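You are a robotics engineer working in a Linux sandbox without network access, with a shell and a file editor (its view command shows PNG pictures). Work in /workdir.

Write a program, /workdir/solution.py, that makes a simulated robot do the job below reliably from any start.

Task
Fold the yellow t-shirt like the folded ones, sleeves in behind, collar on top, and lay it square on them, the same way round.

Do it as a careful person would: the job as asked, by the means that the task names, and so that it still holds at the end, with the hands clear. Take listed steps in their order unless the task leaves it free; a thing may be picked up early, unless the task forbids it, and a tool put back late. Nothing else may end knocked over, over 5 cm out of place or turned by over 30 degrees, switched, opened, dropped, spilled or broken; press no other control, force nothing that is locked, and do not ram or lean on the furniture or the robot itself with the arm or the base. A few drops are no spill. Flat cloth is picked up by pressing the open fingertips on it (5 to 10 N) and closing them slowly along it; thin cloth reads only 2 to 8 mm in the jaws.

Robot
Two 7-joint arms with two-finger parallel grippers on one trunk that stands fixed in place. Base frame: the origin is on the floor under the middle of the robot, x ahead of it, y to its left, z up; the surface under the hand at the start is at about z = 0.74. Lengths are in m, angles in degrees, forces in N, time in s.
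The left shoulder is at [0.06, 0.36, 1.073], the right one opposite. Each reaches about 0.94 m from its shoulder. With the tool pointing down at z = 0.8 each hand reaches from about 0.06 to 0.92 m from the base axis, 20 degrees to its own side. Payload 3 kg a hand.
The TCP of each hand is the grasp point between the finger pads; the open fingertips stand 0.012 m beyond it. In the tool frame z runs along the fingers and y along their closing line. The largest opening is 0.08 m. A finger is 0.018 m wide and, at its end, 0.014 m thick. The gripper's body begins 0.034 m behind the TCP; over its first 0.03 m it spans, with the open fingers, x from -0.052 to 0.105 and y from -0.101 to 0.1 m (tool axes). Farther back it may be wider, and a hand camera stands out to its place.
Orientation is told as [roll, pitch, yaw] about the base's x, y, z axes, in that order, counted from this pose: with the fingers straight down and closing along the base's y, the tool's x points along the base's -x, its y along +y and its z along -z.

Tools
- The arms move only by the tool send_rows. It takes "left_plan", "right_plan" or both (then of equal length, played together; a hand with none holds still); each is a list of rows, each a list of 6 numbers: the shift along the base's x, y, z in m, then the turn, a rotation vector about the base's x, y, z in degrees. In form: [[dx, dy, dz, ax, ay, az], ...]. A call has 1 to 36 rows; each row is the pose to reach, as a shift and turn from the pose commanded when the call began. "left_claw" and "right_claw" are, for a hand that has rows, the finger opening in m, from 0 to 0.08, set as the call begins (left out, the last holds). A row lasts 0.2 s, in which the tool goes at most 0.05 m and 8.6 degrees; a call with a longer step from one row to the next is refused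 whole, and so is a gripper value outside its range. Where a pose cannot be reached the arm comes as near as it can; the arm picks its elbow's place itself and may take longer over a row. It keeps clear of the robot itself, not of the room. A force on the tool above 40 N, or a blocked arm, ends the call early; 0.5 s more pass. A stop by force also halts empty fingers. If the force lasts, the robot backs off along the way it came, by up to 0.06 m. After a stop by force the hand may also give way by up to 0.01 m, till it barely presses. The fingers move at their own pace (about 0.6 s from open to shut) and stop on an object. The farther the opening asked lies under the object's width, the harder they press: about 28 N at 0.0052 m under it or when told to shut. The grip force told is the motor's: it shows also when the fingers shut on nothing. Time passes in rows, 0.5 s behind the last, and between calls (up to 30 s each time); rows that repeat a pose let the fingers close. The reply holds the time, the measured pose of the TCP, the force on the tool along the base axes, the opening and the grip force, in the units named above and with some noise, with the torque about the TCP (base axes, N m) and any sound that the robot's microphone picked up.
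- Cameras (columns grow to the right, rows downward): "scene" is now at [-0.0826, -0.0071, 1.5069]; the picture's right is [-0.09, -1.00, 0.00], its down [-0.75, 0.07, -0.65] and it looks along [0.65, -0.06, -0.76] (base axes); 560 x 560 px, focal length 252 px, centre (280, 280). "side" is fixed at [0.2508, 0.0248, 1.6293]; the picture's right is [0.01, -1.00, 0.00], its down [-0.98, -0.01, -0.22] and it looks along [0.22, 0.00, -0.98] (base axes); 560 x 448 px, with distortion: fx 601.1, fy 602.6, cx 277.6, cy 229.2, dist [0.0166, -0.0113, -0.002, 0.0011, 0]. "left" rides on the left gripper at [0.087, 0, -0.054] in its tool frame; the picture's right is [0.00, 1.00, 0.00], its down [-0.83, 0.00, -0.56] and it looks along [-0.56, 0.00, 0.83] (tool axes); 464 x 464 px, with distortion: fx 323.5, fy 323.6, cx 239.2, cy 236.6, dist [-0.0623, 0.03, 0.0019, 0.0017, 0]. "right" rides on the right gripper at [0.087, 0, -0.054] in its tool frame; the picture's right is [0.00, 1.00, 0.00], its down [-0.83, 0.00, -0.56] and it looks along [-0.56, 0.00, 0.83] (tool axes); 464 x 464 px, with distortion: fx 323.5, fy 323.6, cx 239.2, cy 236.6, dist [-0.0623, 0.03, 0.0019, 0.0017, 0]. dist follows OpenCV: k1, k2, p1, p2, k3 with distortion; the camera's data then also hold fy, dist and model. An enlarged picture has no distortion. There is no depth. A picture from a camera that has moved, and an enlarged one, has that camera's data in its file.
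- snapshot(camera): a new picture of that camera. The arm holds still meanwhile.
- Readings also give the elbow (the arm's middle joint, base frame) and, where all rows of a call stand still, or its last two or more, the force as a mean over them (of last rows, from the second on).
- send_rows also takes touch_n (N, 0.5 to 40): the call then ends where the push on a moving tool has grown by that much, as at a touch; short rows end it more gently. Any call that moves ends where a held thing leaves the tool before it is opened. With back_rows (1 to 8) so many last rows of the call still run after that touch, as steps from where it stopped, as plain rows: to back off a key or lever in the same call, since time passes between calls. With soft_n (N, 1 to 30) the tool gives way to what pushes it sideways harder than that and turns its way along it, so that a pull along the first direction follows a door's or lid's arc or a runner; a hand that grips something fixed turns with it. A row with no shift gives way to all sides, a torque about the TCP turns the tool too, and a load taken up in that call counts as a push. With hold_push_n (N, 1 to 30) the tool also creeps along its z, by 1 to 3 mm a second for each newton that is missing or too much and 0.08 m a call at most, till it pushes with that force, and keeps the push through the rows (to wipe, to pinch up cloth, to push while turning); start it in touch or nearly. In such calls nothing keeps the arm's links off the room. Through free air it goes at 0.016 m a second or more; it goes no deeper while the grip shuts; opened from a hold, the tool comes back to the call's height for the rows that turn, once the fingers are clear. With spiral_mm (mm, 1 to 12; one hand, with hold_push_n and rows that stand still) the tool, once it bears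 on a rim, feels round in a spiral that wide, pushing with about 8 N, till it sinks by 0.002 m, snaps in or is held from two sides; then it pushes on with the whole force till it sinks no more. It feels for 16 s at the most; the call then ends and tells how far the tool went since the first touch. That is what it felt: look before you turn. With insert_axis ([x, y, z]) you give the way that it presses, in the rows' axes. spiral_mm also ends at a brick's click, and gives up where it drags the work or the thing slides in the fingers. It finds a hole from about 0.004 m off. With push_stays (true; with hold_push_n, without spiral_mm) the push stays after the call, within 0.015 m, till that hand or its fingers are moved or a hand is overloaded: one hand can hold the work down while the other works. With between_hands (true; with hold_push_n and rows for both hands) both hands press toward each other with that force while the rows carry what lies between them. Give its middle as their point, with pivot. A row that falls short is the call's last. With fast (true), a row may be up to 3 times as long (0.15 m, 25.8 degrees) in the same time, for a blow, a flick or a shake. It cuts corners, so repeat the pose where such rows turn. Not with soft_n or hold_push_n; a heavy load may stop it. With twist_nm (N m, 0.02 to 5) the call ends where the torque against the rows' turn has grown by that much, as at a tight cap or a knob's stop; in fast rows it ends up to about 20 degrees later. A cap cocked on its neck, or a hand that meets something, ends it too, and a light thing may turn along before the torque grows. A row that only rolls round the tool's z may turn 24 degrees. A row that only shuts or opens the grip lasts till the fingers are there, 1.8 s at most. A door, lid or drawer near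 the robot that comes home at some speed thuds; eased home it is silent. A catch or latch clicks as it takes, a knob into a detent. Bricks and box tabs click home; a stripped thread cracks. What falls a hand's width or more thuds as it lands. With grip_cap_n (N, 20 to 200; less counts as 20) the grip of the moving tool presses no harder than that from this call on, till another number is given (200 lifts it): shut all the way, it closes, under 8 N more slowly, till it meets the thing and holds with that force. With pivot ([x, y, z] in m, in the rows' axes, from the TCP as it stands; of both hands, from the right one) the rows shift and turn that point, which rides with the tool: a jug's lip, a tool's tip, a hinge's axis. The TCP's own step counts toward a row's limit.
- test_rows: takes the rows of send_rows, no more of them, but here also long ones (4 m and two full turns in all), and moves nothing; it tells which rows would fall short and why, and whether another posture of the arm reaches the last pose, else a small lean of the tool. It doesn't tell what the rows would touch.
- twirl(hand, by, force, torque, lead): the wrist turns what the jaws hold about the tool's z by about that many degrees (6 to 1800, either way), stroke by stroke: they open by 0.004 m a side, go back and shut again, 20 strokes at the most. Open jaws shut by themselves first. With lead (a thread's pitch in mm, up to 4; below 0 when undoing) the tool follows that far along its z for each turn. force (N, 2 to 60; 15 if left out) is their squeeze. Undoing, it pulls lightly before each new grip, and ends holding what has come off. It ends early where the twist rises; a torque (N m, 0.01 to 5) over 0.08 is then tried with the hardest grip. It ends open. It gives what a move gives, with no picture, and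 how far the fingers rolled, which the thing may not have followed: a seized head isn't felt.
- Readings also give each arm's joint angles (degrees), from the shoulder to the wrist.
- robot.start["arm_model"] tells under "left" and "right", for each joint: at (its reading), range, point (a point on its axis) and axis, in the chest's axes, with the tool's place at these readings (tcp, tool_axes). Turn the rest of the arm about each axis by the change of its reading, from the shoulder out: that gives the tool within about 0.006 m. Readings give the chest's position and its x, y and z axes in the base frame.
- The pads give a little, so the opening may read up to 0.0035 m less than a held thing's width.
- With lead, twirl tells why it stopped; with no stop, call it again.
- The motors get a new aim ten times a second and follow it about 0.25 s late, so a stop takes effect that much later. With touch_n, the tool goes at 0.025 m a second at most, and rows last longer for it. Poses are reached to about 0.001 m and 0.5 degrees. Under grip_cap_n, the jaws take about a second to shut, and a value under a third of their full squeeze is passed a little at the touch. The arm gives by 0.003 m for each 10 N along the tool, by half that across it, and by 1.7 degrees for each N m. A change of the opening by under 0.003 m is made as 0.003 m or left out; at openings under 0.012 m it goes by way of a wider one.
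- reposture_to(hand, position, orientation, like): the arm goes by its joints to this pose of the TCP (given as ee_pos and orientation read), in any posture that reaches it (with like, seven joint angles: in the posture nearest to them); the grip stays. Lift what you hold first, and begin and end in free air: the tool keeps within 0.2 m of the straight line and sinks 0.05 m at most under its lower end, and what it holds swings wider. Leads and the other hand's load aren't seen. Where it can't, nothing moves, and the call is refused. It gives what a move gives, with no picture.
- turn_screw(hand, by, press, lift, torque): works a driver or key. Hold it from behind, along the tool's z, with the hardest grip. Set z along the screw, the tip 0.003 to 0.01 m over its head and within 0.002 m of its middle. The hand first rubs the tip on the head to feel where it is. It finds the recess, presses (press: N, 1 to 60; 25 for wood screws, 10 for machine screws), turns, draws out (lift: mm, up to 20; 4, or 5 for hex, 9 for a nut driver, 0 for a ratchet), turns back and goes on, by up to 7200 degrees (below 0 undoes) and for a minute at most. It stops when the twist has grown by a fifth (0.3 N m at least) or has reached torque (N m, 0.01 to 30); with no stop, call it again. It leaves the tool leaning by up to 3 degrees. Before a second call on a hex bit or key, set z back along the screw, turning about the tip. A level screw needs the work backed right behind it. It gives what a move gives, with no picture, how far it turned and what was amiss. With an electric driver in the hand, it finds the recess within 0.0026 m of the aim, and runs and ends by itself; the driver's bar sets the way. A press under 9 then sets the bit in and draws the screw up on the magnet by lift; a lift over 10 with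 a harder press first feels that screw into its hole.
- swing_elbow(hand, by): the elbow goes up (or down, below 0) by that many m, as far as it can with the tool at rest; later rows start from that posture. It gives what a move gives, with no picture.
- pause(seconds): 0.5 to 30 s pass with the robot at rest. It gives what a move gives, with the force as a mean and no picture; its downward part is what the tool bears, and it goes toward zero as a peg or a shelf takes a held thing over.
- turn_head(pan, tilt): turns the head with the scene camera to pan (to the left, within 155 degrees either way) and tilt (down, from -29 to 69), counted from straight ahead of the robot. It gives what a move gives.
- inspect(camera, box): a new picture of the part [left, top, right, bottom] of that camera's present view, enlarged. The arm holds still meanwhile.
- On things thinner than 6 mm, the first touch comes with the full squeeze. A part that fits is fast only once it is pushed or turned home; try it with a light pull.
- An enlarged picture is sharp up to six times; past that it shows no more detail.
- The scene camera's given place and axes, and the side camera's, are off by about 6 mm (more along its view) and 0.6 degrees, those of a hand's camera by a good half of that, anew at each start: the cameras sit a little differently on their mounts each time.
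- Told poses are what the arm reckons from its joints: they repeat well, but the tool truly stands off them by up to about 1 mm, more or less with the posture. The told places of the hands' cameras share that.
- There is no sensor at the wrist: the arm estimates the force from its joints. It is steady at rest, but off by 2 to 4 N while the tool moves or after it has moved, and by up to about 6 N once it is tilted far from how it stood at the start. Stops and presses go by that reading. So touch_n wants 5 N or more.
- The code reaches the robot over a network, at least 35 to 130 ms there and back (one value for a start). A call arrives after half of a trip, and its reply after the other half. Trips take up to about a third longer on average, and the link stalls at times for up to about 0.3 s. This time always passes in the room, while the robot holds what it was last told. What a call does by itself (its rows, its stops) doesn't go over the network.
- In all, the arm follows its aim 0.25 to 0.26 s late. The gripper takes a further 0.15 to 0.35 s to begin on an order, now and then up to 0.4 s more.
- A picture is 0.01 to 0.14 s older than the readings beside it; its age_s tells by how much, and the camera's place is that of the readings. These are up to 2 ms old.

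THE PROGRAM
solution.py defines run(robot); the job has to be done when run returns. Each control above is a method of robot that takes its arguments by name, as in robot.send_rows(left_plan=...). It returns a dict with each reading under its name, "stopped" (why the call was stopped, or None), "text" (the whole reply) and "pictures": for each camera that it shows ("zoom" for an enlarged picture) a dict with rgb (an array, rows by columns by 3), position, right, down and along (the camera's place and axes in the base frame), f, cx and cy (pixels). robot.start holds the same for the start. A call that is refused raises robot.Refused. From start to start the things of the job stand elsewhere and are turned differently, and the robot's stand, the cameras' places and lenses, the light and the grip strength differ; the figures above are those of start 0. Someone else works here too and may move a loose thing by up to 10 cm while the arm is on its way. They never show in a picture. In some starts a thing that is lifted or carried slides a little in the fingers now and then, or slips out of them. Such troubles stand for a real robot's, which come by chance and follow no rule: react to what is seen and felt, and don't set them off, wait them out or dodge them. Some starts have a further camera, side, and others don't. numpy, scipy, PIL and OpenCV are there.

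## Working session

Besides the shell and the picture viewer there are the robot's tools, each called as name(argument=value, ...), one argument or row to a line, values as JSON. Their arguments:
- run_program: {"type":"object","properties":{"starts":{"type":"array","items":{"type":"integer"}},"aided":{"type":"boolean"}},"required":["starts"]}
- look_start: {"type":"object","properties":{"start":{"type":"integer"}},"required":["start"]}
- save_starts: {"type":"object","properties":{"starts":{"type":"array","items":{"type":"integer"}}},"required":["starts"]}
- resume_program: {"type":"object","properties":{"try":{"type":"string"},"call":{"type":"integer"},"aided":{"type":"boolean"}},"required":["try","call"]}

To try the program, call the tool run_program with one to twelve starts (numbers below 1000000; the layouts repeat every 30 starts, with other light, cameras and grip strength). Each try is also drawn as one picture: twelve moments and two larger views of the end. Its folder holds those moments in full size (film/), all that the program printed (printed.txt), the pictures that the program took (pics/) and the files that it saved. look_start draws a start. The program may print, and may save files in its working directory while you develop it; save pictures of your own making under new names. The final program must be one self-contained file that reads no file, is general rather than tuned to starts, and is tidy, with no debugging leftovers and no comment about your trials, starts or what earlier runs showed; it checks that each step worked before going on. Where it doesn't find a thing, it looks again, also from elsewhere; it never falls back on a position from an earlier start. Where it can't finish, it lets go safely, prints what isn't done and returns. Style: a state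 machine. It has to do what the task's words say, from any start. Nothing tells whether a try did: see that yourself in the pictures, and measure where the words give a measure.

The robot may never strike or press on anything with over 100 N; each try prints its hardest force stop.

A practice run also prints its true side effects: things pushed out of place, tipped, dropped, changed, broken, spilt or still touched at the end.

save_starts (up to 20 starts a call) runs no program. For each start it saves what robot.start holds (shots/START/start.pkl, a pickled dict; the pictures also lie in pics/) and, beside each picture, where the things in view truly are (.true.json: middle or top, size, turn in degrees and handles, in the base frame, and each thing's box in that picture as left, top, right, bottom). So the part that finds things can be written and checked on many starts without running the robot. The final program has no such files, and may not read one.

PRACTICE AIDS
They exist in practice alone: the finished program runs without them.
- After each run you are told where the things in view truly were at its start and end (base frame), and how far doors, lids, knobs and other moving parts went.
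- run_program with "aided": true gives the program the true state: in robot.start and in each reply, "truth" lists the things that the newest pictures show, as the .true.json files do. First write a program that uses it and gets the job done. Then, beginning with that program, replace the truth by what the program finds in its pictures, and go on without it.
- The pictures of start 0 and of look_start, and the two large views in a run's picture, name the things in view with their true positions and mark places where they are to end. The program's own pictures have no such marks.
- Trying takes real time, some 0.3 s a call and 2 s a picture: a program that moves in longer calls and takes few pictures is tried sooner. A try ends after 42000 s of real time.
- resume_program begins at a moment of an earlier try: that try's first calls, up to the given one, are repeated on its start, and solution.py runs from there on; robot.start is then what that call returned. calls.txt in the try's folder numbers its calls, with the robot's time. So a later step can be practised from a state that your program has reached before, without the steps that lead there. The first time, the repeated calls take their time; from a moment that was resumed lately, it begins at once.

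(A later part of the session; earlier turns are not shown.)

```bash
cd /workdir && ls && ls runs | tail -12 && wc -l dev/*.py && cat dev/core.py
```

```text
dev
mk.sh
pics
runs
shots
solution.py
start0
008_start2
008_start25
008_start3
008_start4
008_start5
008_start9
009_start0
009_start1
009_start2
009_start3
009_start4
009_start9
  108 dev/act.py
  384 dev/core.py
   16 dev/e1.py
   26 dev/e2.py
   12 dev/e3.py
   23 dev/e4.py
   23 dev/e5.py
   29 dev/e6.py
   24 dev/fold.py
   31 dev/harness.py
   79 dev/lib.py
   11 dev/mont.py
    9 dev/t1.py
   17 dev/tops.py
   18 dev/util.py
  810 total
"""Fold the yellow t-shirt and lay it square on the pile of folded ones."""

import cv2
import numpy as np
from scipy import ndimage
from scipy.spatial import cKDTree
from scipy.spatial.transform import Rotation

HANDS = ("left", "right")
SIDE = {"left": 1, "right": -1}
TABLE = 0.74                    # height of the table top
TIP = 0.012                     # the fingertips stand this far beyond the TCP
CLOTH = 0.004                   # top of the flat shirt over the table
WORK_X, WORK_Y = (0.15, 1.0), (-0.95, 0.65)
PARK = {"left": (0.53, 0.30, 1.03), "right": (0.53, -0.30, 1.03)}


class Trouble(Exception):
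    """A step did not work."""


# ---------------------------------------------------------------- geometry

def heading(angle):
    return np.array([np.cos(np.radians(angle)), np.sin(np.radians(angle))])


def bearing(vector):
    return float(np.degrees(np.arctan2(vector[1], vector[0])))


def wrap(angle):
    return (angle + 180.0) % 360.0 - 180.0


class Frame:
    """Axes on the table: u toward a garment's collar, v to the left of that."""

    def __init__(self, origin=(0.0, 0.0), angle=0.0):
        self.origin, self.angle = np.array(origin, float), float(angle)
        self.axes = np.array([heading(angle), heading(angle + 90)])

    def world(self, uv):
        return self.origin + np.asarray(uv, float) @ self.axes

    def local(self, xy):
        return (np.asarray(xy, float) - self.origin) @ self.axes.T

    def moved(self, uv=(0.0, 0.0), turn=0.0):
        return Frame(self.world(uv), self.angle + turn)


def pose(xy, z, yaw=0.0, lean=0.0, toward=0.0):
    """TCP pose: turned by yaw, the fingertips leaning toward a compass direction."""
    axis = np.append(heading(toward - 90), 0.0)
    turn = Rotation.from_rotvec(np.radians(lean) * axis) * Rotation.from_euler("z", yaw, degrees=True)
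    return np.array([xy[0], xy[1], z], float), turn


def area_and_middle(outline):
    m = cv2.moments((outline * 1000).astype(np.float32))
    return m["m00"] / 1e6, np.array([m["m10"], m["m01"]]) / m["m00"] / 1000


def band(points, axis, low, high):
    """The points whose coordinate on this axis lies between two bounds."""
    low, high = sorted((low, high))
    chosen = points[(points[:, axis] >= low) & (points[:, axis] <= high)]
    if len(chosen) < 4:
        raise Trouble("the cloth's outline is not as expected")
    return chosen


def edge(points, axis, sign, low, high):
    """Place of an outline's edge on one side of an axis, averaged over a stretch of the other."""
    cuts = np.linspace(low, high, max(2, int(abs(high - low) / 0.01) + 1))
    return sign * float(np.median([(sign * band(points, 1 - axis, a, b)[:, axis]).max()
                                   for a, b in zip(cuts, cuts[1:])]))


class Grid:
    """A raster over a level plane, along the axes of a frame."""

    def __init__(self, frame, u_range, v_range, step):
        self.frame, self.step = frame, step
        self.corner = np.array([u_range[0], v_range[0]])
        u, v = np.meshgrid(np.arange(*u_range, step), np.arange(*v_range, step), indexing="ij")
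        self.xy = frame.world(np.dstack([u, v]))

    def fill(self, outline):
        cells = (self.frame.local(outline) - self.corner) / self.step
        mask = np.zeros(self.xy.shape[:2], np.uint8)
        cv2.fillPoly(mask, [np.round(cells[:, ::-1] * 16).astype(np.int32)], 1, shift=4)
        return mask > 0

    def outline(self, mask):
        contours, _ = cv2.findContours(mask.astype(np.uint8), cv2.RETR_EXTERNAL, cv2.CHAIN_APPROX_NONE)
        cells = max(contours, key=cv2.contourArea)[:, 0, ::-1]
        return self.frame.world(self.corner + cells * self.step)


def overlap(first, second):
    """Shared part of the area that two outlines cover."""
    both = np.vstack([first, second])
    low, high = both.min(0) - 0.01, both.max(0) + 0.01
    grid = Grid(Frame(), (low[0], high[0]), (low[1], high[1]), 0.004)
    a, b = grid.fill(first), grid.fill(second)
    return (a & b).sum() / max((a | b).sum(), 1)


def snap_to(points, outline, frame):
    """Refine a frame so that model points given in it lie on an outline."""
    tree = cKDTree(outline)
    for reach in np.geomspace(0.03, 0.004, 40):
        placed = frame.world(points)
        distance, index = tree.query(placed)
        weight = 1 / (1 + (distance / reach) ** 2) ** 2
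        mean_model = np.average(points, 0, weight)
        mean_seen = np.average(outline[index], 0, weight)
        a, b = (points - mean_model) * weight[:, None], outline[index] - mean_seen
        angle = bearing([(a * b).sum(), (a[:, 0] * b[:, 1] - a[:, 1] * b[:, 0]).sum()])
        frame = Frame(mean_seen, angle).moved(-mean_model)
    return frame


def lay_over(model, outline, angles):
    """The frame, among these angles, in which a model outline best covers a seen one."""
    middle_model, middle_seen = area_and_middle(model)[1], area_and_middle(outline)[1]
    frames = [Frame(middle_seen, angle).moved(-middle_model) for angle in angles]
    return max(frames, key=lambda frame: overlap(frame.world(model), outline))


# ---------------------------------------------------------------- pictures

def project(picture, points):
    offset = np.asarray(points, float) - picture["position"]
    depth = np.maximum(offset @ picture["along"], 1e-3)
    x, y = offset @ picture["right"] / depth, offset @ picture["down"] / depth
    if picture.get("dist") is not None:
        k1, k2, p1, p2, k3 = picture["dist"]
        x, y = np.clip(x, -1.5, 1.5), np.clip(y, -1.5, 1.5)
        r = x * x + y * y
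        gain = 1 + r * (k1 + r * (k2 + r * k3))
        x, y = (x * gain + 2 * p1 * x * y + p2 * (r + 2 * x * x),
                y * gain + p1 * (r + 2 * y * y) + 2 * p2 * x * y)
    return picture["cx"] + picture["f"] * x, picture["cy"] + picture.get("fy", picture["f"]) * y


def top_view(picture, grid, z):
    """The picture redrawn on a grid at height z, and where it shows that plane."""
    col, row = project(picture, np.dstack([grid.xy, np.full(grid.xy.shape[:2], z)]))
    rows, cols = picture["rgb"].shape[:2]
    seen = (col >= 1) & (col < cols - 2) & (row >= 1) & (row < picture.get("last_row", rows - 2))
    smooth = cv2.GaussianBlur(picture["rgb"].astype(np.float32), (0, 0), 0.8)
    col, row = (np.clip(a, -2, 4000).astype(np.float32) for a in (col, row))
    return cv2.remap(smooth, col, row, cv2.INTER_LINEAR), seen


def yellowness(rgb):
    return (np.minimum(rgb[..., 0], rgb[..., 1]) - rgb[..., 2]) / (rgb[..., :2].max(-1) + 2)


def blue_share(rgb):
    return (rgb[..., 2] + 0.5) / (rgb.sum(-1) + 2)


def yellow_mask(rgb, seen):
    """Where the yellow cloth is; the limit lies between its own hue and the wood's."""
    hue = yellowness(rgb)
    sure = seen & (hue > 0.36)
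    if sure.sum() < 50:
        return np.zeros_like(seen)
    cloth = np.median(hue[sure])
    around = seen & (hue < cloth - 0.13) & (hue > 0.05)
    wood = np.median(hue[around]) if around.sum() > 50 else cloth - 0.22
    return ndimage.binary_opening(seen & (hue > 0.58 * cloth + 0.42 * wood), iterations=2)


def largest(mask):
    labels, count = ndimage.label(mask)
    if count == 0:
        return mask
    return ndimage.binary_fill_holes(labels == 1 + np.argmax(np.bincount(labels.ravel())[1:]))


def yellow_outline(picture, z, step=0.002):
    """Outline of the shirt in the base frame, or None where it is not wholly in view."""
    grid = Grid(Frame(), WORK_X, WORK_Y, step)
    rgb, seen = top_view(picture, grid, z)
    mask = largest(ndimage.binary_closing(yellow_mask(rgb, seen), iterations=2))
    if mask.sum() * step ** 2 < 0.015 or (ndimage.binary_dilation(mask, iterations=2) & ~seen).any():
        return None
    return grid.outline(mask)


def fingertip_pixel(picture, gap):
    """The pixel midway between the near edges of the two fingertips, or None."""
    rgb = cv2.GaussianBlur(picture["rgb"].astype(np.float32), (0, 0), 1.2)
    reach = picture["f"] * (gap / 2 + 0.022) / 0.098
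    top, left = int(picture["cy"] + 0.17 * picture["f"]), int(picture["cx"] - reach)
    part = rgb[top:top + int(0.23 * picture["f"]), max(left, 0):int(picture["cx"] + reach)]
    share = blue_share(part)
    behind, fingers = np.percentile(share[:6], 90), np.percentile(share[-12:], 85)
    if fingers - behind < 0.035:
        return None
    labels, count = ndimage.label(ndimage.binary_opening(share > (behind + fingers) / 2, iterations=2))
    tips = []
    for label in 1 + np.argsort(np.bincount(labels.ravel())[1:])[::-1][:2]:
        rows, cols = np.nonzero(labels == label)
        tip = np.percentile(rows, 2)
        tips.append((cols[(rows > tip + 3) & (rows < tip + 14)].mean() if len(rows) > 500 else np.nan, tip))
    if count < 2 or np.isnan(tips).any():
        return None
    apart = abs(tips[0][0] - tips[1][0]) * 0.098 / picture["f"]
    if abs(tips[0][1] - tips[1][1]) > 5 or abs(apart - gap - 0.013) > 0.007:
        return None
    return np.mean(tips, 0) + [max(left, 0), top]


def shift_between(outline, picture, xy, z):
    """How far the cloth near a point lies off an outline, and how well the two then agree."""
    step, reach, half = 0.001, 0.035, 0.075
    near = Grid(Frame(xy), (-half, half), (-half, half), step)
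    wide = Grid(Frame(xy), (-half - reach, half + reach), (-half - reach, half + reach), step)
    rgb, seen = top_view(picture, near, z)
    shown = np.where(yellow_mask(rgb, seen), 1.0, -1.0) * seen
    expected = np.where(wide.fill(outline), 1.0, -1.0)
    score = cv2.matchTemplate(expected.astype(np.float32), shown.astype(np.float32), cv2.TM_CCORR)
    score /= max(seen.sum(), 1)
    shifts = reach - step * np.moveaxis(np.indices(score.shape), 0, -1)
    best = np.unravel_index(np.argmax(score - 10 * (shifts ** 2).sum(-1)), score.shape)
    return shifts[best], (1 + float(score[best])) / 2


# ---------------------------------------------------------------- the robot

class Rig:
    """The robot's arms and cameras, in base-frame poses."""

    def __init__(self, robot):
        self.robot, self.now = robot, robot.start
        self.upright = {hand: list(robot.start[hand + "_joint angles"]) for hand in HANDS}
        self.lens_shifts = {hand: [] for hand in HANDS}

    def place(self, hand):
        return np.array(self.now[hand + "_ee_pos"], float)

    def turn(self, hand):
        return Rotation.from_euler("xyz", self.now[hand + "_orientation"], degrees=True)

    def gap(self, hand):
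        return self.now[hand + "_finger_gap"]

    def holds(self, hand):
        return 0.0009 < self.gap(hand) < 0.02

    def raised(self, hand, by):
        return self.place(hand) + [0, 0, by], self.turn(hand)

    def steps(self, paths, stride):
        """Cut paths of equally many poses into rows that the hands play together."""
        at = {hand: (self.place(hand), self.turn(hand)) for hand in paths}
        steps = []
        for goals in zip(*paths.values()):
            legs = {hand: (goal[0] - at[hand][0], (goal[1] * at[hand][1].inv()).as_rotvec())
                    for hand, goal in zip(paths, goals)}
            count = int(np.ceil(max(max(np.linalg.norm(shift) / stride, np.degrees(np.linalg.norm(turn)) / 7.5, 1)
                                    for shift, turn in legs.values())))
            steps += [{hand: (at[hand][0] + shift * part, Rotation.from_rotvec(turn * part) * at[hand][1])
                       for hand, (shift, turn) in legs.items()} for part in np.arange(1, count + 1) / count]
            at = dict(zip(paths, goals))
        return steps

    def plans(self, steps):
        return {hand + "_plan": [[*map(float, step[hand][0] - self.place(hand)),
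                                  *map(float, (step[hand][1] * self.turn(hand).inv()).as_rotvec(degrees=True))]
                                 for step in steps] for hand in steps[0]}

    def follow(self, paths, stride=0.045, claws=None):
        """Move along paths; tells whether the hands got to their ends."""
        steps = self.steps(paths, stride)
        extra = {hand + "_claw": float(gap) for hand, gap in (claws or {}).items()}
        for first in range(0, len(steps), 36):
            part = steps[first:first + 36]
            self.now = self.robot.send_rows(**self.plans(part), **extra)
            extra = {}
            if self.now["stopped"] or any(np.linalg.norm(self.place(hand) - part[-1][hand][0]) > 0.006
                                          for hand in paths):
                return False
        return True

    def go(self, goals, stride=0.045, claws=None):
        if not self.follow({hand: [goal] for hand, goal in goals.items()}, stride, claws):
            raise Trouble("a hand did not get where it was sent")

    def stay(self, hands, rows, claw=None, **options):
        for hand in hands:
            options[hand + "_plan"] = [[0.0] * 6] * rows
            if claw is not None:
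                options[hand + "_claw"] = float(claw)
        self.now = self.robot.send_rows(**options)

    def park(self, hands=HANDS):
        """Hands up and apart, elbows upright, so that the head camera sees the table."""
        for hand in hands:
            self.now = self.robot.reposture_to(hand=hand, position=list(PARK[hand]), orientation=[0, 0, 0],
                                               like=self.upright[hand])

    def hand_picture(self, hand, calibrate=False):
        """A hand camera's picture, its place corrected by where it shows the fingertips."""
        picture = dict(self.robot.snapshot(camera=hand)["pictures"][hand])
        for key in ("position", "right", "down", "along"):
            picture[key] = np.array(picture[key], float)
        tips = self.place(hand) + self.turn(hand).apply([-0.009, 0.0, -TIP])
        expected = np.array(project(picture, tips))
        found = fingertip_pixel(picture, self.gap(hand)) if calibrate else None
        if found is not None:
            self.lens_shifts[hand].append((expected - found) * ((tips - picture["position"]) @ picture["along"])
                                          / picture["f"])
        if self.lens_shifts[hand]:
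            right, down = np.median(self.lens_shifts[hand], 0)
            picture["position"] = picture["position"] + right * picture["right"] + down * picture["down"]
        picture["last_row"] = expected[1] - 24
        return picture

    def head_picture(self, around=None):
        """The head camera's picture, enlarged on an outline where one is given."""
        picture = self.robot.snapshot(camera="scene")["pictures"]["scene"] if around is None else None
        if picture is not None:
            self.head = picture
            return picture
        col, row = project(self.head, np.c_[around, np.full(len(around), TABLE)])
        half = max(np.ptp(col), np.ptp(row)) / 2 + 0.14 * self.head["f"]
        middle = np.array([col.min() + col.max(), row.min() + row.max()]) / 2
        size = np.array(self.head["rgb"].shape[1::-1])
        box = [*np.maximum(middle - half, 0), *np.minimum(middle + half, size)]
        return self.robot.inspect(camera="scene", box=[int(value) for value in box])["pictures"]["zoom"]


# ---------------------------------------------------------------- the shirt

class Shirt:
    """The open shirt's outline and measures, in a frame at the middle of its hem."""

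    def __init__(self, outline):
        middle = area_and_middle(outline)[1]

        def symmetry(angle):
            frame = Frame(middle, angle)
            return overlap(outline, frame.world(frame.local(outline) * [1, -1]))

        angle = max(np.arange(-90, 90, 4.0), key=symmetry)
        angle = max(angle + np.arange(-3, 3.1, 0.5), key=symmetry)
        self.symmetry = symmetry(angle)
        points = Frame(middle, angle).local(outline)
        sleeves_ahead = points[np.argmax(np.abs(points[:, 1])), 0] > 0
        frame = Frame(middle, angle if sleeves_ahead else wrap(angle + 180))
        self.frame = frame.moved((edge(frame.local(outline), 0, -1, -0.08, 0.08), 0))
        self.points = points = self.frame.local(outline)
        self.length = points[:, 0].max()
        self.body = {side: edge(points, 1, side, 0.02, 0.08) for side in (1, -1)}
        self.cuff, self.seam = {}, {}
        for side in (1, -1):
            tip = points[np.argmax(side * points[:, 1])]
            top = band(points[points[:, 0] > tip[0]], 1, tip[1] - side * 0.012, tip[1] - side * 0.08)
            line = np.polyfit(top[:, 1], top[:, 0], 1)
            self.cuff[side] = np.array([np.polyval(line, tip[1]), tip[1]])
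            self.seam[side] = heading(bearing([-side * line[0], -side]))

    def is_open(self):
        return (self.symmetry > 0.93 and all(side * (self.cuff[side][1] - self.body[side]) > 0.04
                                             and self.seam[side][0] > 0.1 for side in (1, -1)))

    def silhouette(self, folds):
        """The outline with the sides folded in along the lines v = folds[side]."""
        return np.c_[self.points[:, 0], np.clip(self.points[:, 1], folds.get(-1, -1), folds.get(1, 1))]

    def locate(self, outline, folds):
        """Find the shirt's frame again in a new outline; tells how well the outline fits."""
        model = self.silhouette(folds)
        frame = lay_over(model, outline, self.frame.angle + np.arange(-45, 46, 3))
        free = (self.points[:, 1] > folds.get(-1, -1) + 0.03) & (self.points[:, 1] < folds.get(1, 1) - 0.03)
        self.frame = snap_to(self.points[free], outline, frame)
        return overlap(self.frame.world(model), outline)
```

```bash
cd /workdir && cat dev/harness.py dev/act.py dev/e6.py mk.sh dev/mont.py dev/tops.py dev/util.py
```

```text
# ======== development harness
import time
_LOG=open('log.txt','a')
def say(*a): print(*a,file=_LOG,flush=True)
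np.set_printoptions(precision=3,suppress=True)
class Spy:
    def __init__(s,r): s.r=r; s.start=r.start; s.Refused=r.Refused; s.t0=time.time(); s.n=0; s.truth=r.start.get('truth')
    def __getattr__(s,name):
        f=getattr(s.r,name)
        def call(**k):
            L=f(**k); s.n+=1
            if L.get('truth'): s.truth=L['truth']
            if 'left_ee_pos' in L:
                hs=[h for h in HANDS if h+'_plan' in k or k.get('hand')==h]
                x={a:b for a,b in k.items() if not a.endswith('_plan') and a not in('like','position','orientation')}
                first=L['text'].split('clock:')[0].strip().replace('\n',' / ')
                say(f"#{s.n} {name[:4]} t={L['clock']:.1f} w={time.time()-s.t0:.0f}",*[f"{a[:6]}={b if isinstance(b,str) else round(b,3)}" for a,b in x.items()],*[f"| {h[0]} {np.round(L[h+'_ee_pos'],3).tolist()} {np.round(L[h+'_orientation']).astype(int).tolist()} Fz={L[h+'_wrist_force'][2]} gap={L[h+'_finger_gap']*1000:.1f} g={L[h+'_grip_force']:.0f} E={np.round(L[h+'_elbow'],2).tolist()}".replace(', ',',') for h in hs],('!! '+first) if first else '')
            elif name=='test_rows': say(f'#{s.n} test',L['text'][:400].replace('\n',' / '))
            else: say(f'#{s.n} {name} {k}')
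            return L
        return call
    def shirt(s):
        T=s.truth; T=T['things'] if isinstance(T,dict) else T
        return ([t for t in T or [] if t['name']=='yellow t-shirt'] or [None])[0]
STARTS={0:(0.536,-0.012),1:(0.541,0.019),2:(0.563,-0.078),3:(0.562,-0.081),4:(0.538,-0.033),5:(0.508,-0.012),6:(0.515,-0.051),7:(0.546,-0.055),8:(0.536,-0.117),9:(0.549,0.029),10:(0.543,-0.038),11:(0.549,-0.114),12:(0.566,0.069),13:(0.561,-0.004),14:(0.489,-0.097),15:(0.531,-0.028),16:(0.528,-0.042),17:(0.532,-0.066),18:(0.562,0.027),19:(0.568,-0.042),20:(0.492,-0.006),21:(0.563,0.103),22:(0.539,0.004),23:(0.567,-0.033),24:(0.584,0.066),25:(0.57,0.039),26:(0.556,-0.01),27:(0.574,-0.011),28:(0.546,0.044),29:(0.54,-0.05)}
def which(spy):
    c=np.array(spy.shirt()['centre'][:2]); return min(STARTS,key=lambda k:np.linalg.norm(c-STARTS[k]))
def tell(spy,tag,frame):
    t=spy.shirt()
    if t: say('TRUTH',tag,frame.local(np.array(t['own_corners']+[t['neck']])[:,:2]).round(3).tolist(),'top',t['top_z'],'open',t['lies_open'])

K=dict(gap=0.03,cover=0.0,push=7.0,lift=0.7,hend=0.012,sweep=0.05,sweeph=0.012,sweeph2=0.012,opening=0.02,shv=0.015,shu=0.0,tilt=0,
       hgap=0.034,hcover=0.002,hinset=0.009,hlift=0.7,hend2=0.026,hsweep=0.055,hsweeph=0.022,hlean=12,htilt=15,hsh=0.014,over='hem',
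       fgap=0.045,fcover=0.004,flean=20,drag=0.03,fsweep=0.0)

class Grip:
    """A pinch across the cloth's edge at a point, whose outward normal has this bearing."""
    def __init__(self, at, outward, yaw, opening, cover):
        self.outward, self.yaw, self.opening = outward, yaw, opening
        self.anchor = np.asarray(at) - heading(outward) * (cover + opening)
        self.shift = np.zeros(2)
    def pose(self, z):
        return pose(self.anchor + self.shift + heading(self.outward) * self.opening / 2, z, self.yaw)

def pinch(rig, grips, outline, top, low=None):
    for attempt in range(2):
        pinch1(rig, grips, outline, top, low)
        if all(rig.holds(h) for h in grips): return
        rig.stay(grips, 1, claw=0.03); rig.go({h: rig.raised(h, 0.06) for h in grips})
    raise Trouble('pinch')

def pinch1(rig, grips, outline, top, low):
    rig.go({h: g.pose(top + TIP + 0.065) for h, g in grips.items()}, claws={h: g.opening for h, g in grips.items()})
    for h, g in grips.items():
        g.shift, agree = shift_between(outline, rig.hand_picture(h, calibrate=True), g.anchor + heading(g.outward) * g.opening, top)
        say('closeup', h, g.shift, round(agree, 3), 'lens', np.array(rig.lens_shifts[h]).round(4).tolist())
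    rig.follow({h: [g.pose(top + TIP + 0.03), g.pose((low or top) + TIP + 0.002)] for h, g in grips.items()})
    rig.stay(grips, 7, hold_push_n=K['push'])
    rig.stay(grips, 2, claw=0, hold_push_n=K['push'])
    say('PINCH', [rig.gap(h) for h in grips])

def release(rig, ways, opening, sweep, heights):
    rig.stay(ways, 1, claw=opening)
    paths = {}
    for h, way in ways.items():
        p, R = rig.place(h), rig.turn(h); d = heading(way)
        paths[h] = [(np.array([*(p[:2] + d * s), heights[h] + dz]), R) for s, dz in ((sweep * 0.25, 0), (sweep, 0), (sweep + 0.012, 0.025), (sweep + 0.012, 0.06))]
    rig.follow(paths, stride=0.02)

def fold_side(rig, shirt, outline, side, line, second):
    far, near = ("left", "right") if side > 0 else ("right", "left")
    F = shirt.frame
    along = shirt.seam[side]; normal = side * np.array([-along[1], along[0]])
    slant = bearing(normal) - side * 90
    grips = {near: Grip(F.world((0.022, shirt.body[side])), F.angle + side * 90, F.angle, K['gap'], K['cover']),
             far: Grip(F.world(shirt.cuff[side] + 0.026 * along), F.angle + bearing(normal), F.angle + slant, K['gap'], K['cover'])}
    pinch(rig, grips, outline, TABLE + CLOTH)
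    z0 = TABLE + TIP + 0.002
    ways = {h: 2 * F.angle - g.outward for h, g in grips.items()}
    more = {near: 0, far: 0.005 * second}
    def arc(h, a):
        g = grips[h]; u, v = F.local(g.anchor); r = side * (v - line); f = a / np.pi
        start = F.local(g.pose(0)[0][:2] - g.shift)
        rest = np.array([u + K['shu'] * (h == far), line + side * (K['shv'] + r)])
        uv = np.array([rest[0], line + side * (K['shv'] + r * np.cos(a))]) + (start - rest) * max(0, 1 - 2 * f)
        yaw = F.angle + (g.yaw - F.angle) * np.cos(a)
        return pose(F.world(uv) + g.shift, z0 + K['lift'] * r * np.sin(a) + (K['hend'] + more[h]) * f, yaw, K['tilt'] * f * f, yaw + side * 90)
    rig.follow({h: [arc(h, a) for a in np.linspace(0, np.pi, 13)[1:]] for h in HANDS})
    release(rig, ways, K['opening'], K['sweep'], {near: z0 + K['sweeph'], far: z0 + K['sweeph2'] + more[far]})
    clear(rig)

def clear(rig):
    rig.follow({h: [pose((rig.place(h)[0], SIDE[h] * 0.17), 0.85 if rig.place(h)[0] < 0.45 else 0.9, 0)] for h in HANDS})
    rig.park()

def fold_half(rig, F, outline, line):
    p = F.local(outline); sg = -1 if K['over'] == 'hem' else 1
    grips = {}
    for h in HANDS:
        v = edge(p, 1, SIDE[h], *((0.01, 0.05) if sg < 0 else (0.37, 0.41))) - SIDE[h] * K['hinset']
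        u = edge(p, 0, sg, v - 0.007, v + 0.007)
        grips[h] = Grip(F.world((u, v)), F.angle + 90 - 90 * sg, F.angle - SIDE[h] * 90, K['hgap'], K['hcover'])
    if np.linalg.norm(grips['left'].anchor - grips['right'].anchor) < 0.135: raise Trouble('narrow')
    pinch(rig, grips, outline, TABLE + 0.008)
    z0 = TABLE + TIP + 0.004; way = F.angle + 90 + 90 * sg
    def arc(h, a):
        g = grips[h]; u, v = F.local(g.anchor); r = abs(line - u); f = a / np.pi
        uv = np.array([line + sg * (K['hsh'] + r * np.cos(a)), v])
        p, R = pose(F.world(uv) + g.shift, z0 + K['hlift'] * r * np.sin(a) + K['hend2'] * f, g.yaw, K['hlean'] * min(1, 2 * f), F.angle - SIDE[h] * 90)
        return p, pose((0, 0), 0, 0, K['htilt'] * f * f, way + 180)[1] * R
    rig.follow({h: [arc(h, a) for a in np.linspace(0, np.pi / 2, 8)[1:]] for h in HANDS})
    rig.hand_picture('left')
    rig.follow({h: [arc(h, a) for a in np.linspace(np.pi / 2, np.pi, 8)[1:]] for h in HANDS})
    rig.hand_picture('left')
    release(rig, {h: way for h in HANDS}, 0.024, K['hsweep'], {h: z0 + K['hsweeph'] for h in HANDS})
    clear(rig)

def transfer(rig, F, outline, pile, top):
    """F.u points from the fold edge to the open end"""
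    p = F.local(outline); u0 = edge(p, 0, -1, -0.04, 0.04); L = p[:, 0].max() - u0
    v = (edge(p, 1, 1, u0 + 0.02, u0 + 0.08) + edge(p, 1, -1, u0 + 0.02, u0 + 0.08)) / 2
    flip = K['over'] == 'hem'
    g = Grip(F.world((u0, v)), F.angle + 180, wrap(F.angle + (90 if flip else -90)), K['fgap'], K['fcover'])
    pinch(rig, {'right': g}, outline, TABLE + 0.012, TABLE + 0.018)
    bite = K['fgap'] + K['fcover']; hang = L - bite + 0.01
    p0 = rig.place('right')[:2]; d = heading(F.angle); high = top + TIP + hang + 0.035
    rig.follow({'right': [pose(p0 + d * hang * 0.5, TABLE + TIP + hang * 0.7, g.yaw), pose(p0 + d * hang * 0.75, high, g.yaw)]}, stride=0.03)
    rig.robot.inspect(camera='scene', box=[150, 120, 450, 420])
    yaw = pile.angle - 90; end = -0.229 / 2 + bite - 0.012; begin = end + hang + K['drag']
    a, b = rig.place('right')[:2], pile.world((begin, 0))
    rig.follow({'right': [pose(a + (b - a) * f, high, g.yaw + (yaw - g.yaw) * f) for f in (0.25, 0.5, 0.75, 1, 1, 1, 1)]}, stride=0.03)
    rig.robot.inspect(camera='scene', box=[260, 120, 560, 420])
    z1 = top + TIP + 0.022
    rig.follow({'right': [pose(b, high - 0.025, yaw)] + [pose(pile.world((begin + (end - begin) * f, 0)), high - 0.025 + (z1 - high + 0.025) * f, yaw, K['flean'] * min(1, 1.5 * f), pile.angle) for f in (0.33, 0.67, 1)]}, stride=0.02)
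    rig.hand_picture('right')
    release(rig, {'right': pile.angle + 180}, 0.035, K['fsweep'], {'right': z1})
    rig.go({'right': pose(pile.world((0.0, 0.1)), 1.03, yaw)}); rig.hand_picture('right')
    rig.park(['right']); rig.robot.inspect(camera='scene', box=[280, 170, 500, 390])
def run(robot):
    try: run1(robot)
    except Trouble as e: print('trouble',e)
def run1(robot):
    spy=Spy(robot); k=which(spy); rig=Rig(spy)
    w=[t for t in robot.start['truth'] if 'white' in t['name']][0]; pile=Frame(w['centre'][:2],w['yaw']+90)
    K.update({0:dict(),
      1:dict(over='collar',tilt=15,hsweeph=0.018),
      2:dict(gap=0.032,cover=-0.005,hcover=-0.003,hgap=0.036,fcover=-0.004,fgap=0.05,fsweep=0.04),
      3:dict(over='collar',gap=0.025,cover=0.002,opening=0.012,hgap=0.028,fgap=0.035,fcover=0.008),
      4:dict(sweeph=0.016,sweeph2=0.016,hend=0.016,tilt=15,hinset=0.004,hgap=0.03,hcover=0.005,fgap=0.035,fsweep=0.04),
      9:dict(sweeph=0.008,sweeph2=0.008,shu=0.008,hinset=0.012,hgap=0.04,hcover=0.004,fgap=0.06,flean=30)}[k])
    rig.park()
    o=yellow_outline(rig.head_picture(),TABLE+CLOTH); o=yellow_outline(rig.head_picture(o),TABLE+CLOTH)
    S=Shirt(o); tell(spy,'start',S.frame); folds={}
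    for side in (1,-1):
        fold_side(rig,S,o,side,side*0.099,side<0); F0=S.frame
        o=yellow_outline(rig.head_picture(o),TABLE+0.006); tell(spy,'folded',F0)
        folds[side]=side*0.095; fit=S.locate(o,folds); p=S.frame.local(o)
        say('FOLD',side,'fit %.3f'%fit,'moved',F0.local(S.frame.origin),'%.1f'%(S.frame.angle-F0.angle),'edges',np.array([[edge(p,1,s,a,a+0.06) for a in (0.02,0.19,0.35)] for s in (1,-1)]).round(3).tolist())
        if fit<0.8: raise Trouble('fit')
    e=np.array([[edge(p,1,s,a,a+0.06) for a in (0.02,0.35)] for s in (1,-1)]); m=e.mean(0)
    F=S.frame.moved((0,m[0]),bearing([0.33,m[1]-m[0]])); F=F.moved((edge(F.local(o),0,-1,-0.07,0.07),0))
    L=F.local(o)[:,0].max(); say('L',L)
    fold_half(rig,F,o,(L-0.012)/2)
    o=yellow_outline(rig.head_picture(o),TABLE+0.012); tell(spy,'half',F)
    c=area_and_middle(o)[1]
    rig.go({'right':pose(c+0.1*heading(F.angle-90),1.0,F.angle+90)}); o=yellow_outline(rig.hand_picture('right'),TABLE+0.012)
    transfer(rig,F if K['over']=='hem' else F.moved((0,0),180),o,pile,0.782); tell(spy,'end',pile)
#!/bin/bash
cat dev/core.py dev/harness.py dev/act.py dev/$1.py > solution.py
import sys,cv2,numpy as np,os
def mont(files,out,cols=4,size=464):
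    ims=[]
    for f in files:
        im=cv2.imread(f); k=size/max(im.shape[:2]); im=cv2.resize(im,None,fx=k,fy=k,interpolation=cv2.INTER_AREA if k<1 else cv2.INTER_CUBIC)
        c=np.zeros((size,size,3),'u1'); c[:im.shape[0],:im.shape[1]]=im[:size,:size]
        cv2.putText(c,os.path.basename(f)[:-4],(4,16),0,0.55,(255,255,0),1); ims.append(c)
    while len(ims)%cols: ims.append(ims[0]*0)
    cv2.imwrite(out,np.vstack([np.hstack(ims[i:i+cols]) for i in range(0,len(ims),cols)]))
if __name__=='__main__':
    mont(sys.argv[3:],'/workdir/pics/m.png',int(sys.argv[1]),int(sys.argv[2]))
import sys,glob; sys.path.insert(0,'/workdir/dev')
from util import *
def yel(im):
    h=cv2.cvtColor(im,cv2.COLOR_RGB2HSV); return (h[...,0]>15)&(h[...,0]<35)&(h[...,1]>150)&(h[...,2]>70)
def crop(f,H=0.52,W=0.40,res=0.0012,z=0.75):
    p=loadpic(f); im=top(p,z,0.15,0.95,-0.8,0.6,0.004); m=cv2.morphologyEx(yel(im).astype('u1'),cv2.MORPH_OPEN,np.ones((5,5)))
    r,c=np.nonzero(m)
    if len(r)==0: x,y=0.5,0
    else: x=0.95-0.004*(np.percentile(r,1)+np.percentile(r,99))/2; y=0.6-0.004*(np.percentile(c,1)+np.percentile(c,99))/2
    im=top(p,z,x-H/2,x+H/2,y-W/2,y+W/2,res)[:int(H/res),:int(W/res),::-1].copy()
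    cv2.putText(im,f.split('/')[1].replace('start','s')+' '+f.split('/')[-1][:-4],(3,14),0,0.45,(255,255,0),1); return im
def grid(ims,cols,out='/workdir/pics/m.png'):
    while len(ims)%cols: ims.append(ims[0]*0)
    cv2.imwrite(out,np.vstack([np.hstack(ims[i:i+cols]) for i in range(0,len(ims),cols)]))
if __name__=='__main__':
    cols=int(sys.argv[1]); H,W,res,z=map(float,sys.argv[2].split(','))
    grid([crop(f,H,W,res,z) for f in sys.argv[3:]],cols)
import pickle,json,numpy as np,cv2
def project(p,P):
    P=np.asarray(P,float)-np.asarray(p['position'])
    z=P@np.asarray(p['along']); x=P@np.asarray(p['right'])/z; y=P@np.asarray(p['down'])/z
    if p.get('dist') is not None:
        k1,k2,p1,p2,k3=p['dist']; r=x*x+y*y; g=1+r*(k1+r*(k2+r*k3))
        x,y=x*g+2*p1*x*y+p2*(r+2*x*x), y*g+p1*(r+2*y*y)+2*p2*x*y
    u=p['cx']+p['f']*x; v=p['cy']+p.get('fy',p['f'])*y
    return np.where(z>0.01,u,-1e4),np.where(z>0.01,v,-1e4)
def top(p,z,x0,x1,y0,y1,res=0.001):
    xs=np.arange(x1,x0,-res); ys=np.arange(y1,y0,-res)
    X,Y=np.meshgrid(xs,ys,indexing='ij')
    u,v=project(p,np.dstack([X,Y,np.full_like(X,z)]))
    return cv2.remap(p['rgb'],u.astype('f4'),v.astype('f4'),cv2.INTER_CUBIC)
def load(i): return pickle.load(open(f'/workdir/shots/{i}/start.pkl','rb'))
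def truth(i,c='scene'): return {t['name']:t for t in json.load(open(f'/workdir/shots/{i}/pics/000_{c}.true.json'))['things']}
def loadpic(path):
    p=json.load(open(path[:-4]+'.json')); p['rgb']=cv2.imread(path)[...,::-1].copy(); return p
```

```bash
cd /workdir && for s in 0 2 9; do ls runs/009_start$s/pics/*.png | xargs -n1 basename | tr '\n' ' '; echo; done; python3 dev/tops.py 6 0.52,0.36,0.0012,0.746 $(for s in 0 1 2 3 4 9; do ls runs/009_start$s/pics/*zoom.png | sed -n 3p; done) $(for s in 0 1 2 3 4 9; do ls runs/009_start$s/pics/*zoom.png | sed -n 4p; done)
```

```text
000_left.png 000_right.png 000_scene.png 000_side.png 003_scene.png 004_zoom.png 006_right.png 007_left.png 021_zoom.png 023_left.png 024_right.png 038_zoom.png 041_left.png 042_right.png 048_left.png 050_left.png 058_zoom.png 061_right.png 063_right.png 069_zoom.png 072_zoom.png 075_right.png 
000_left.png 000_right.png 000_scene.png 000_side.png 003_scene.png 004_zoom.png 006_right.png 007_left.png 020_zoom.png 023_left.png 024_right.png 036_zoom.png 039_left.png 040_right.png 046_left.png 048_left.png 056_zoom.png 059_right.png 061_right.png 068_zoom.png 071_zoom.png 073_right.png 
000_left.png 000_right.png 000_scene.png 000_side.png 003_scene.png 004_zoom.png 006_right.png 007_left.png 021_zoom.png 024_left.png 025_right.png 038_zoom.png 041_left.png 042_right.png 048_left.png 051_left.png 058_zoom.png 061_right.png 063_right.png 069_zoom.png 072_zoom.png 074_right.png 079_right.png 081_zoom.png 
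```

View /workdir/pics/m.png

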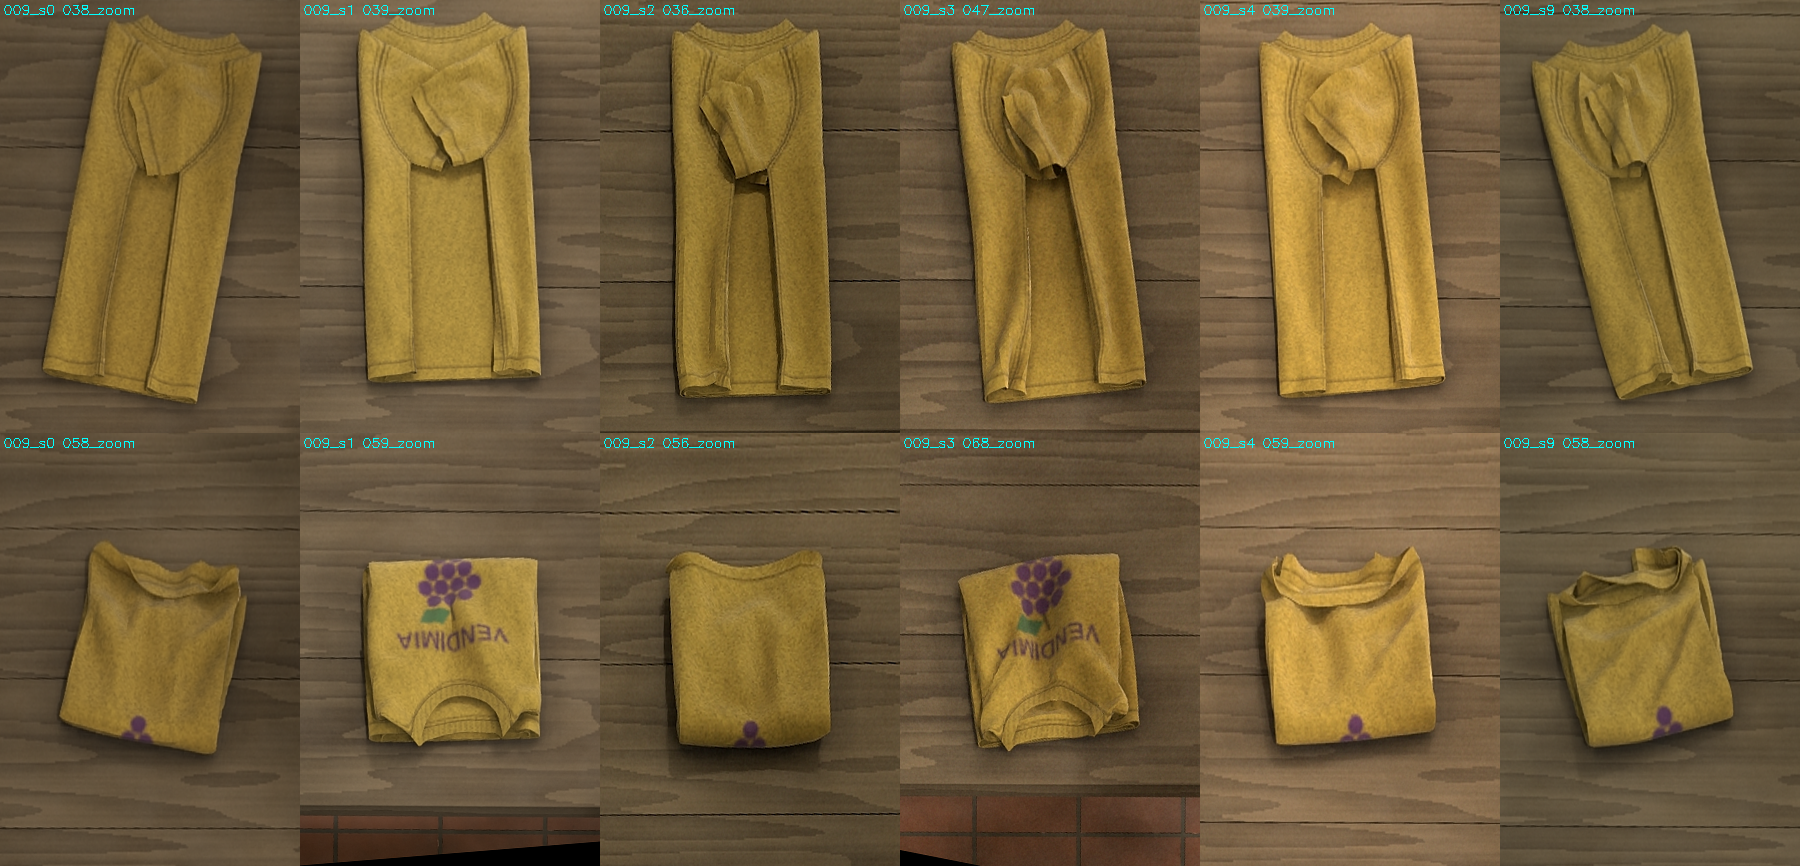

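```bash
cd /workdir && ls runs/009_start0 runs/009_start0/film; for s in 0 1 2 3 4 9; do ls runs/009_start$s/pics/*.png | xargs -n1 basename | tail -7| tr '\n' ' '; echo; done; python3 dev/mont.py 4 440 $(for s in 0 2 1; do ls runs/009_start$s/pics/*.png | sed -n '19,22p'; done)
```

```text
runs/009_start0:
calls.txt
film
film.png
log.txt
pics
printed.txt
solution.py

runs/009_start0/film:
00_0s.png
01_9s.png
02_17s.png
03_29s.png
04_40s.png
05_50s.png
06_62s.png
07_71s.png
08_82s.png
09_96s.png
10_105s.png
11_116s.png
050_left.png 058_zoom.png 061_right.png 063_right.png 069_zoom.png 072_zoom.png 075_right.png 
061_right.png 063_right.png 070_zoom.png 073_zoom.png 075_right.png 080_right.png 082_zoom.png 
048_left.png 056_zoom.png 059_right.png 061_right.png 068_zoom.png 071_zoom.png 073_right.png 
070_right.png 072_right.png 079_zoom.png 082_zoom.png 084_right.png 089_right.png 091_zoom.png 
052_left.png 059_zoom.png 062_right.png 064_right.png 071_zoom.png 074_zoom.png 076_right.png 
061_right.png 063_right.png 069_zoom.png 072_zoom.png 074_right.png 079_right.png 081_zoom.png 
```

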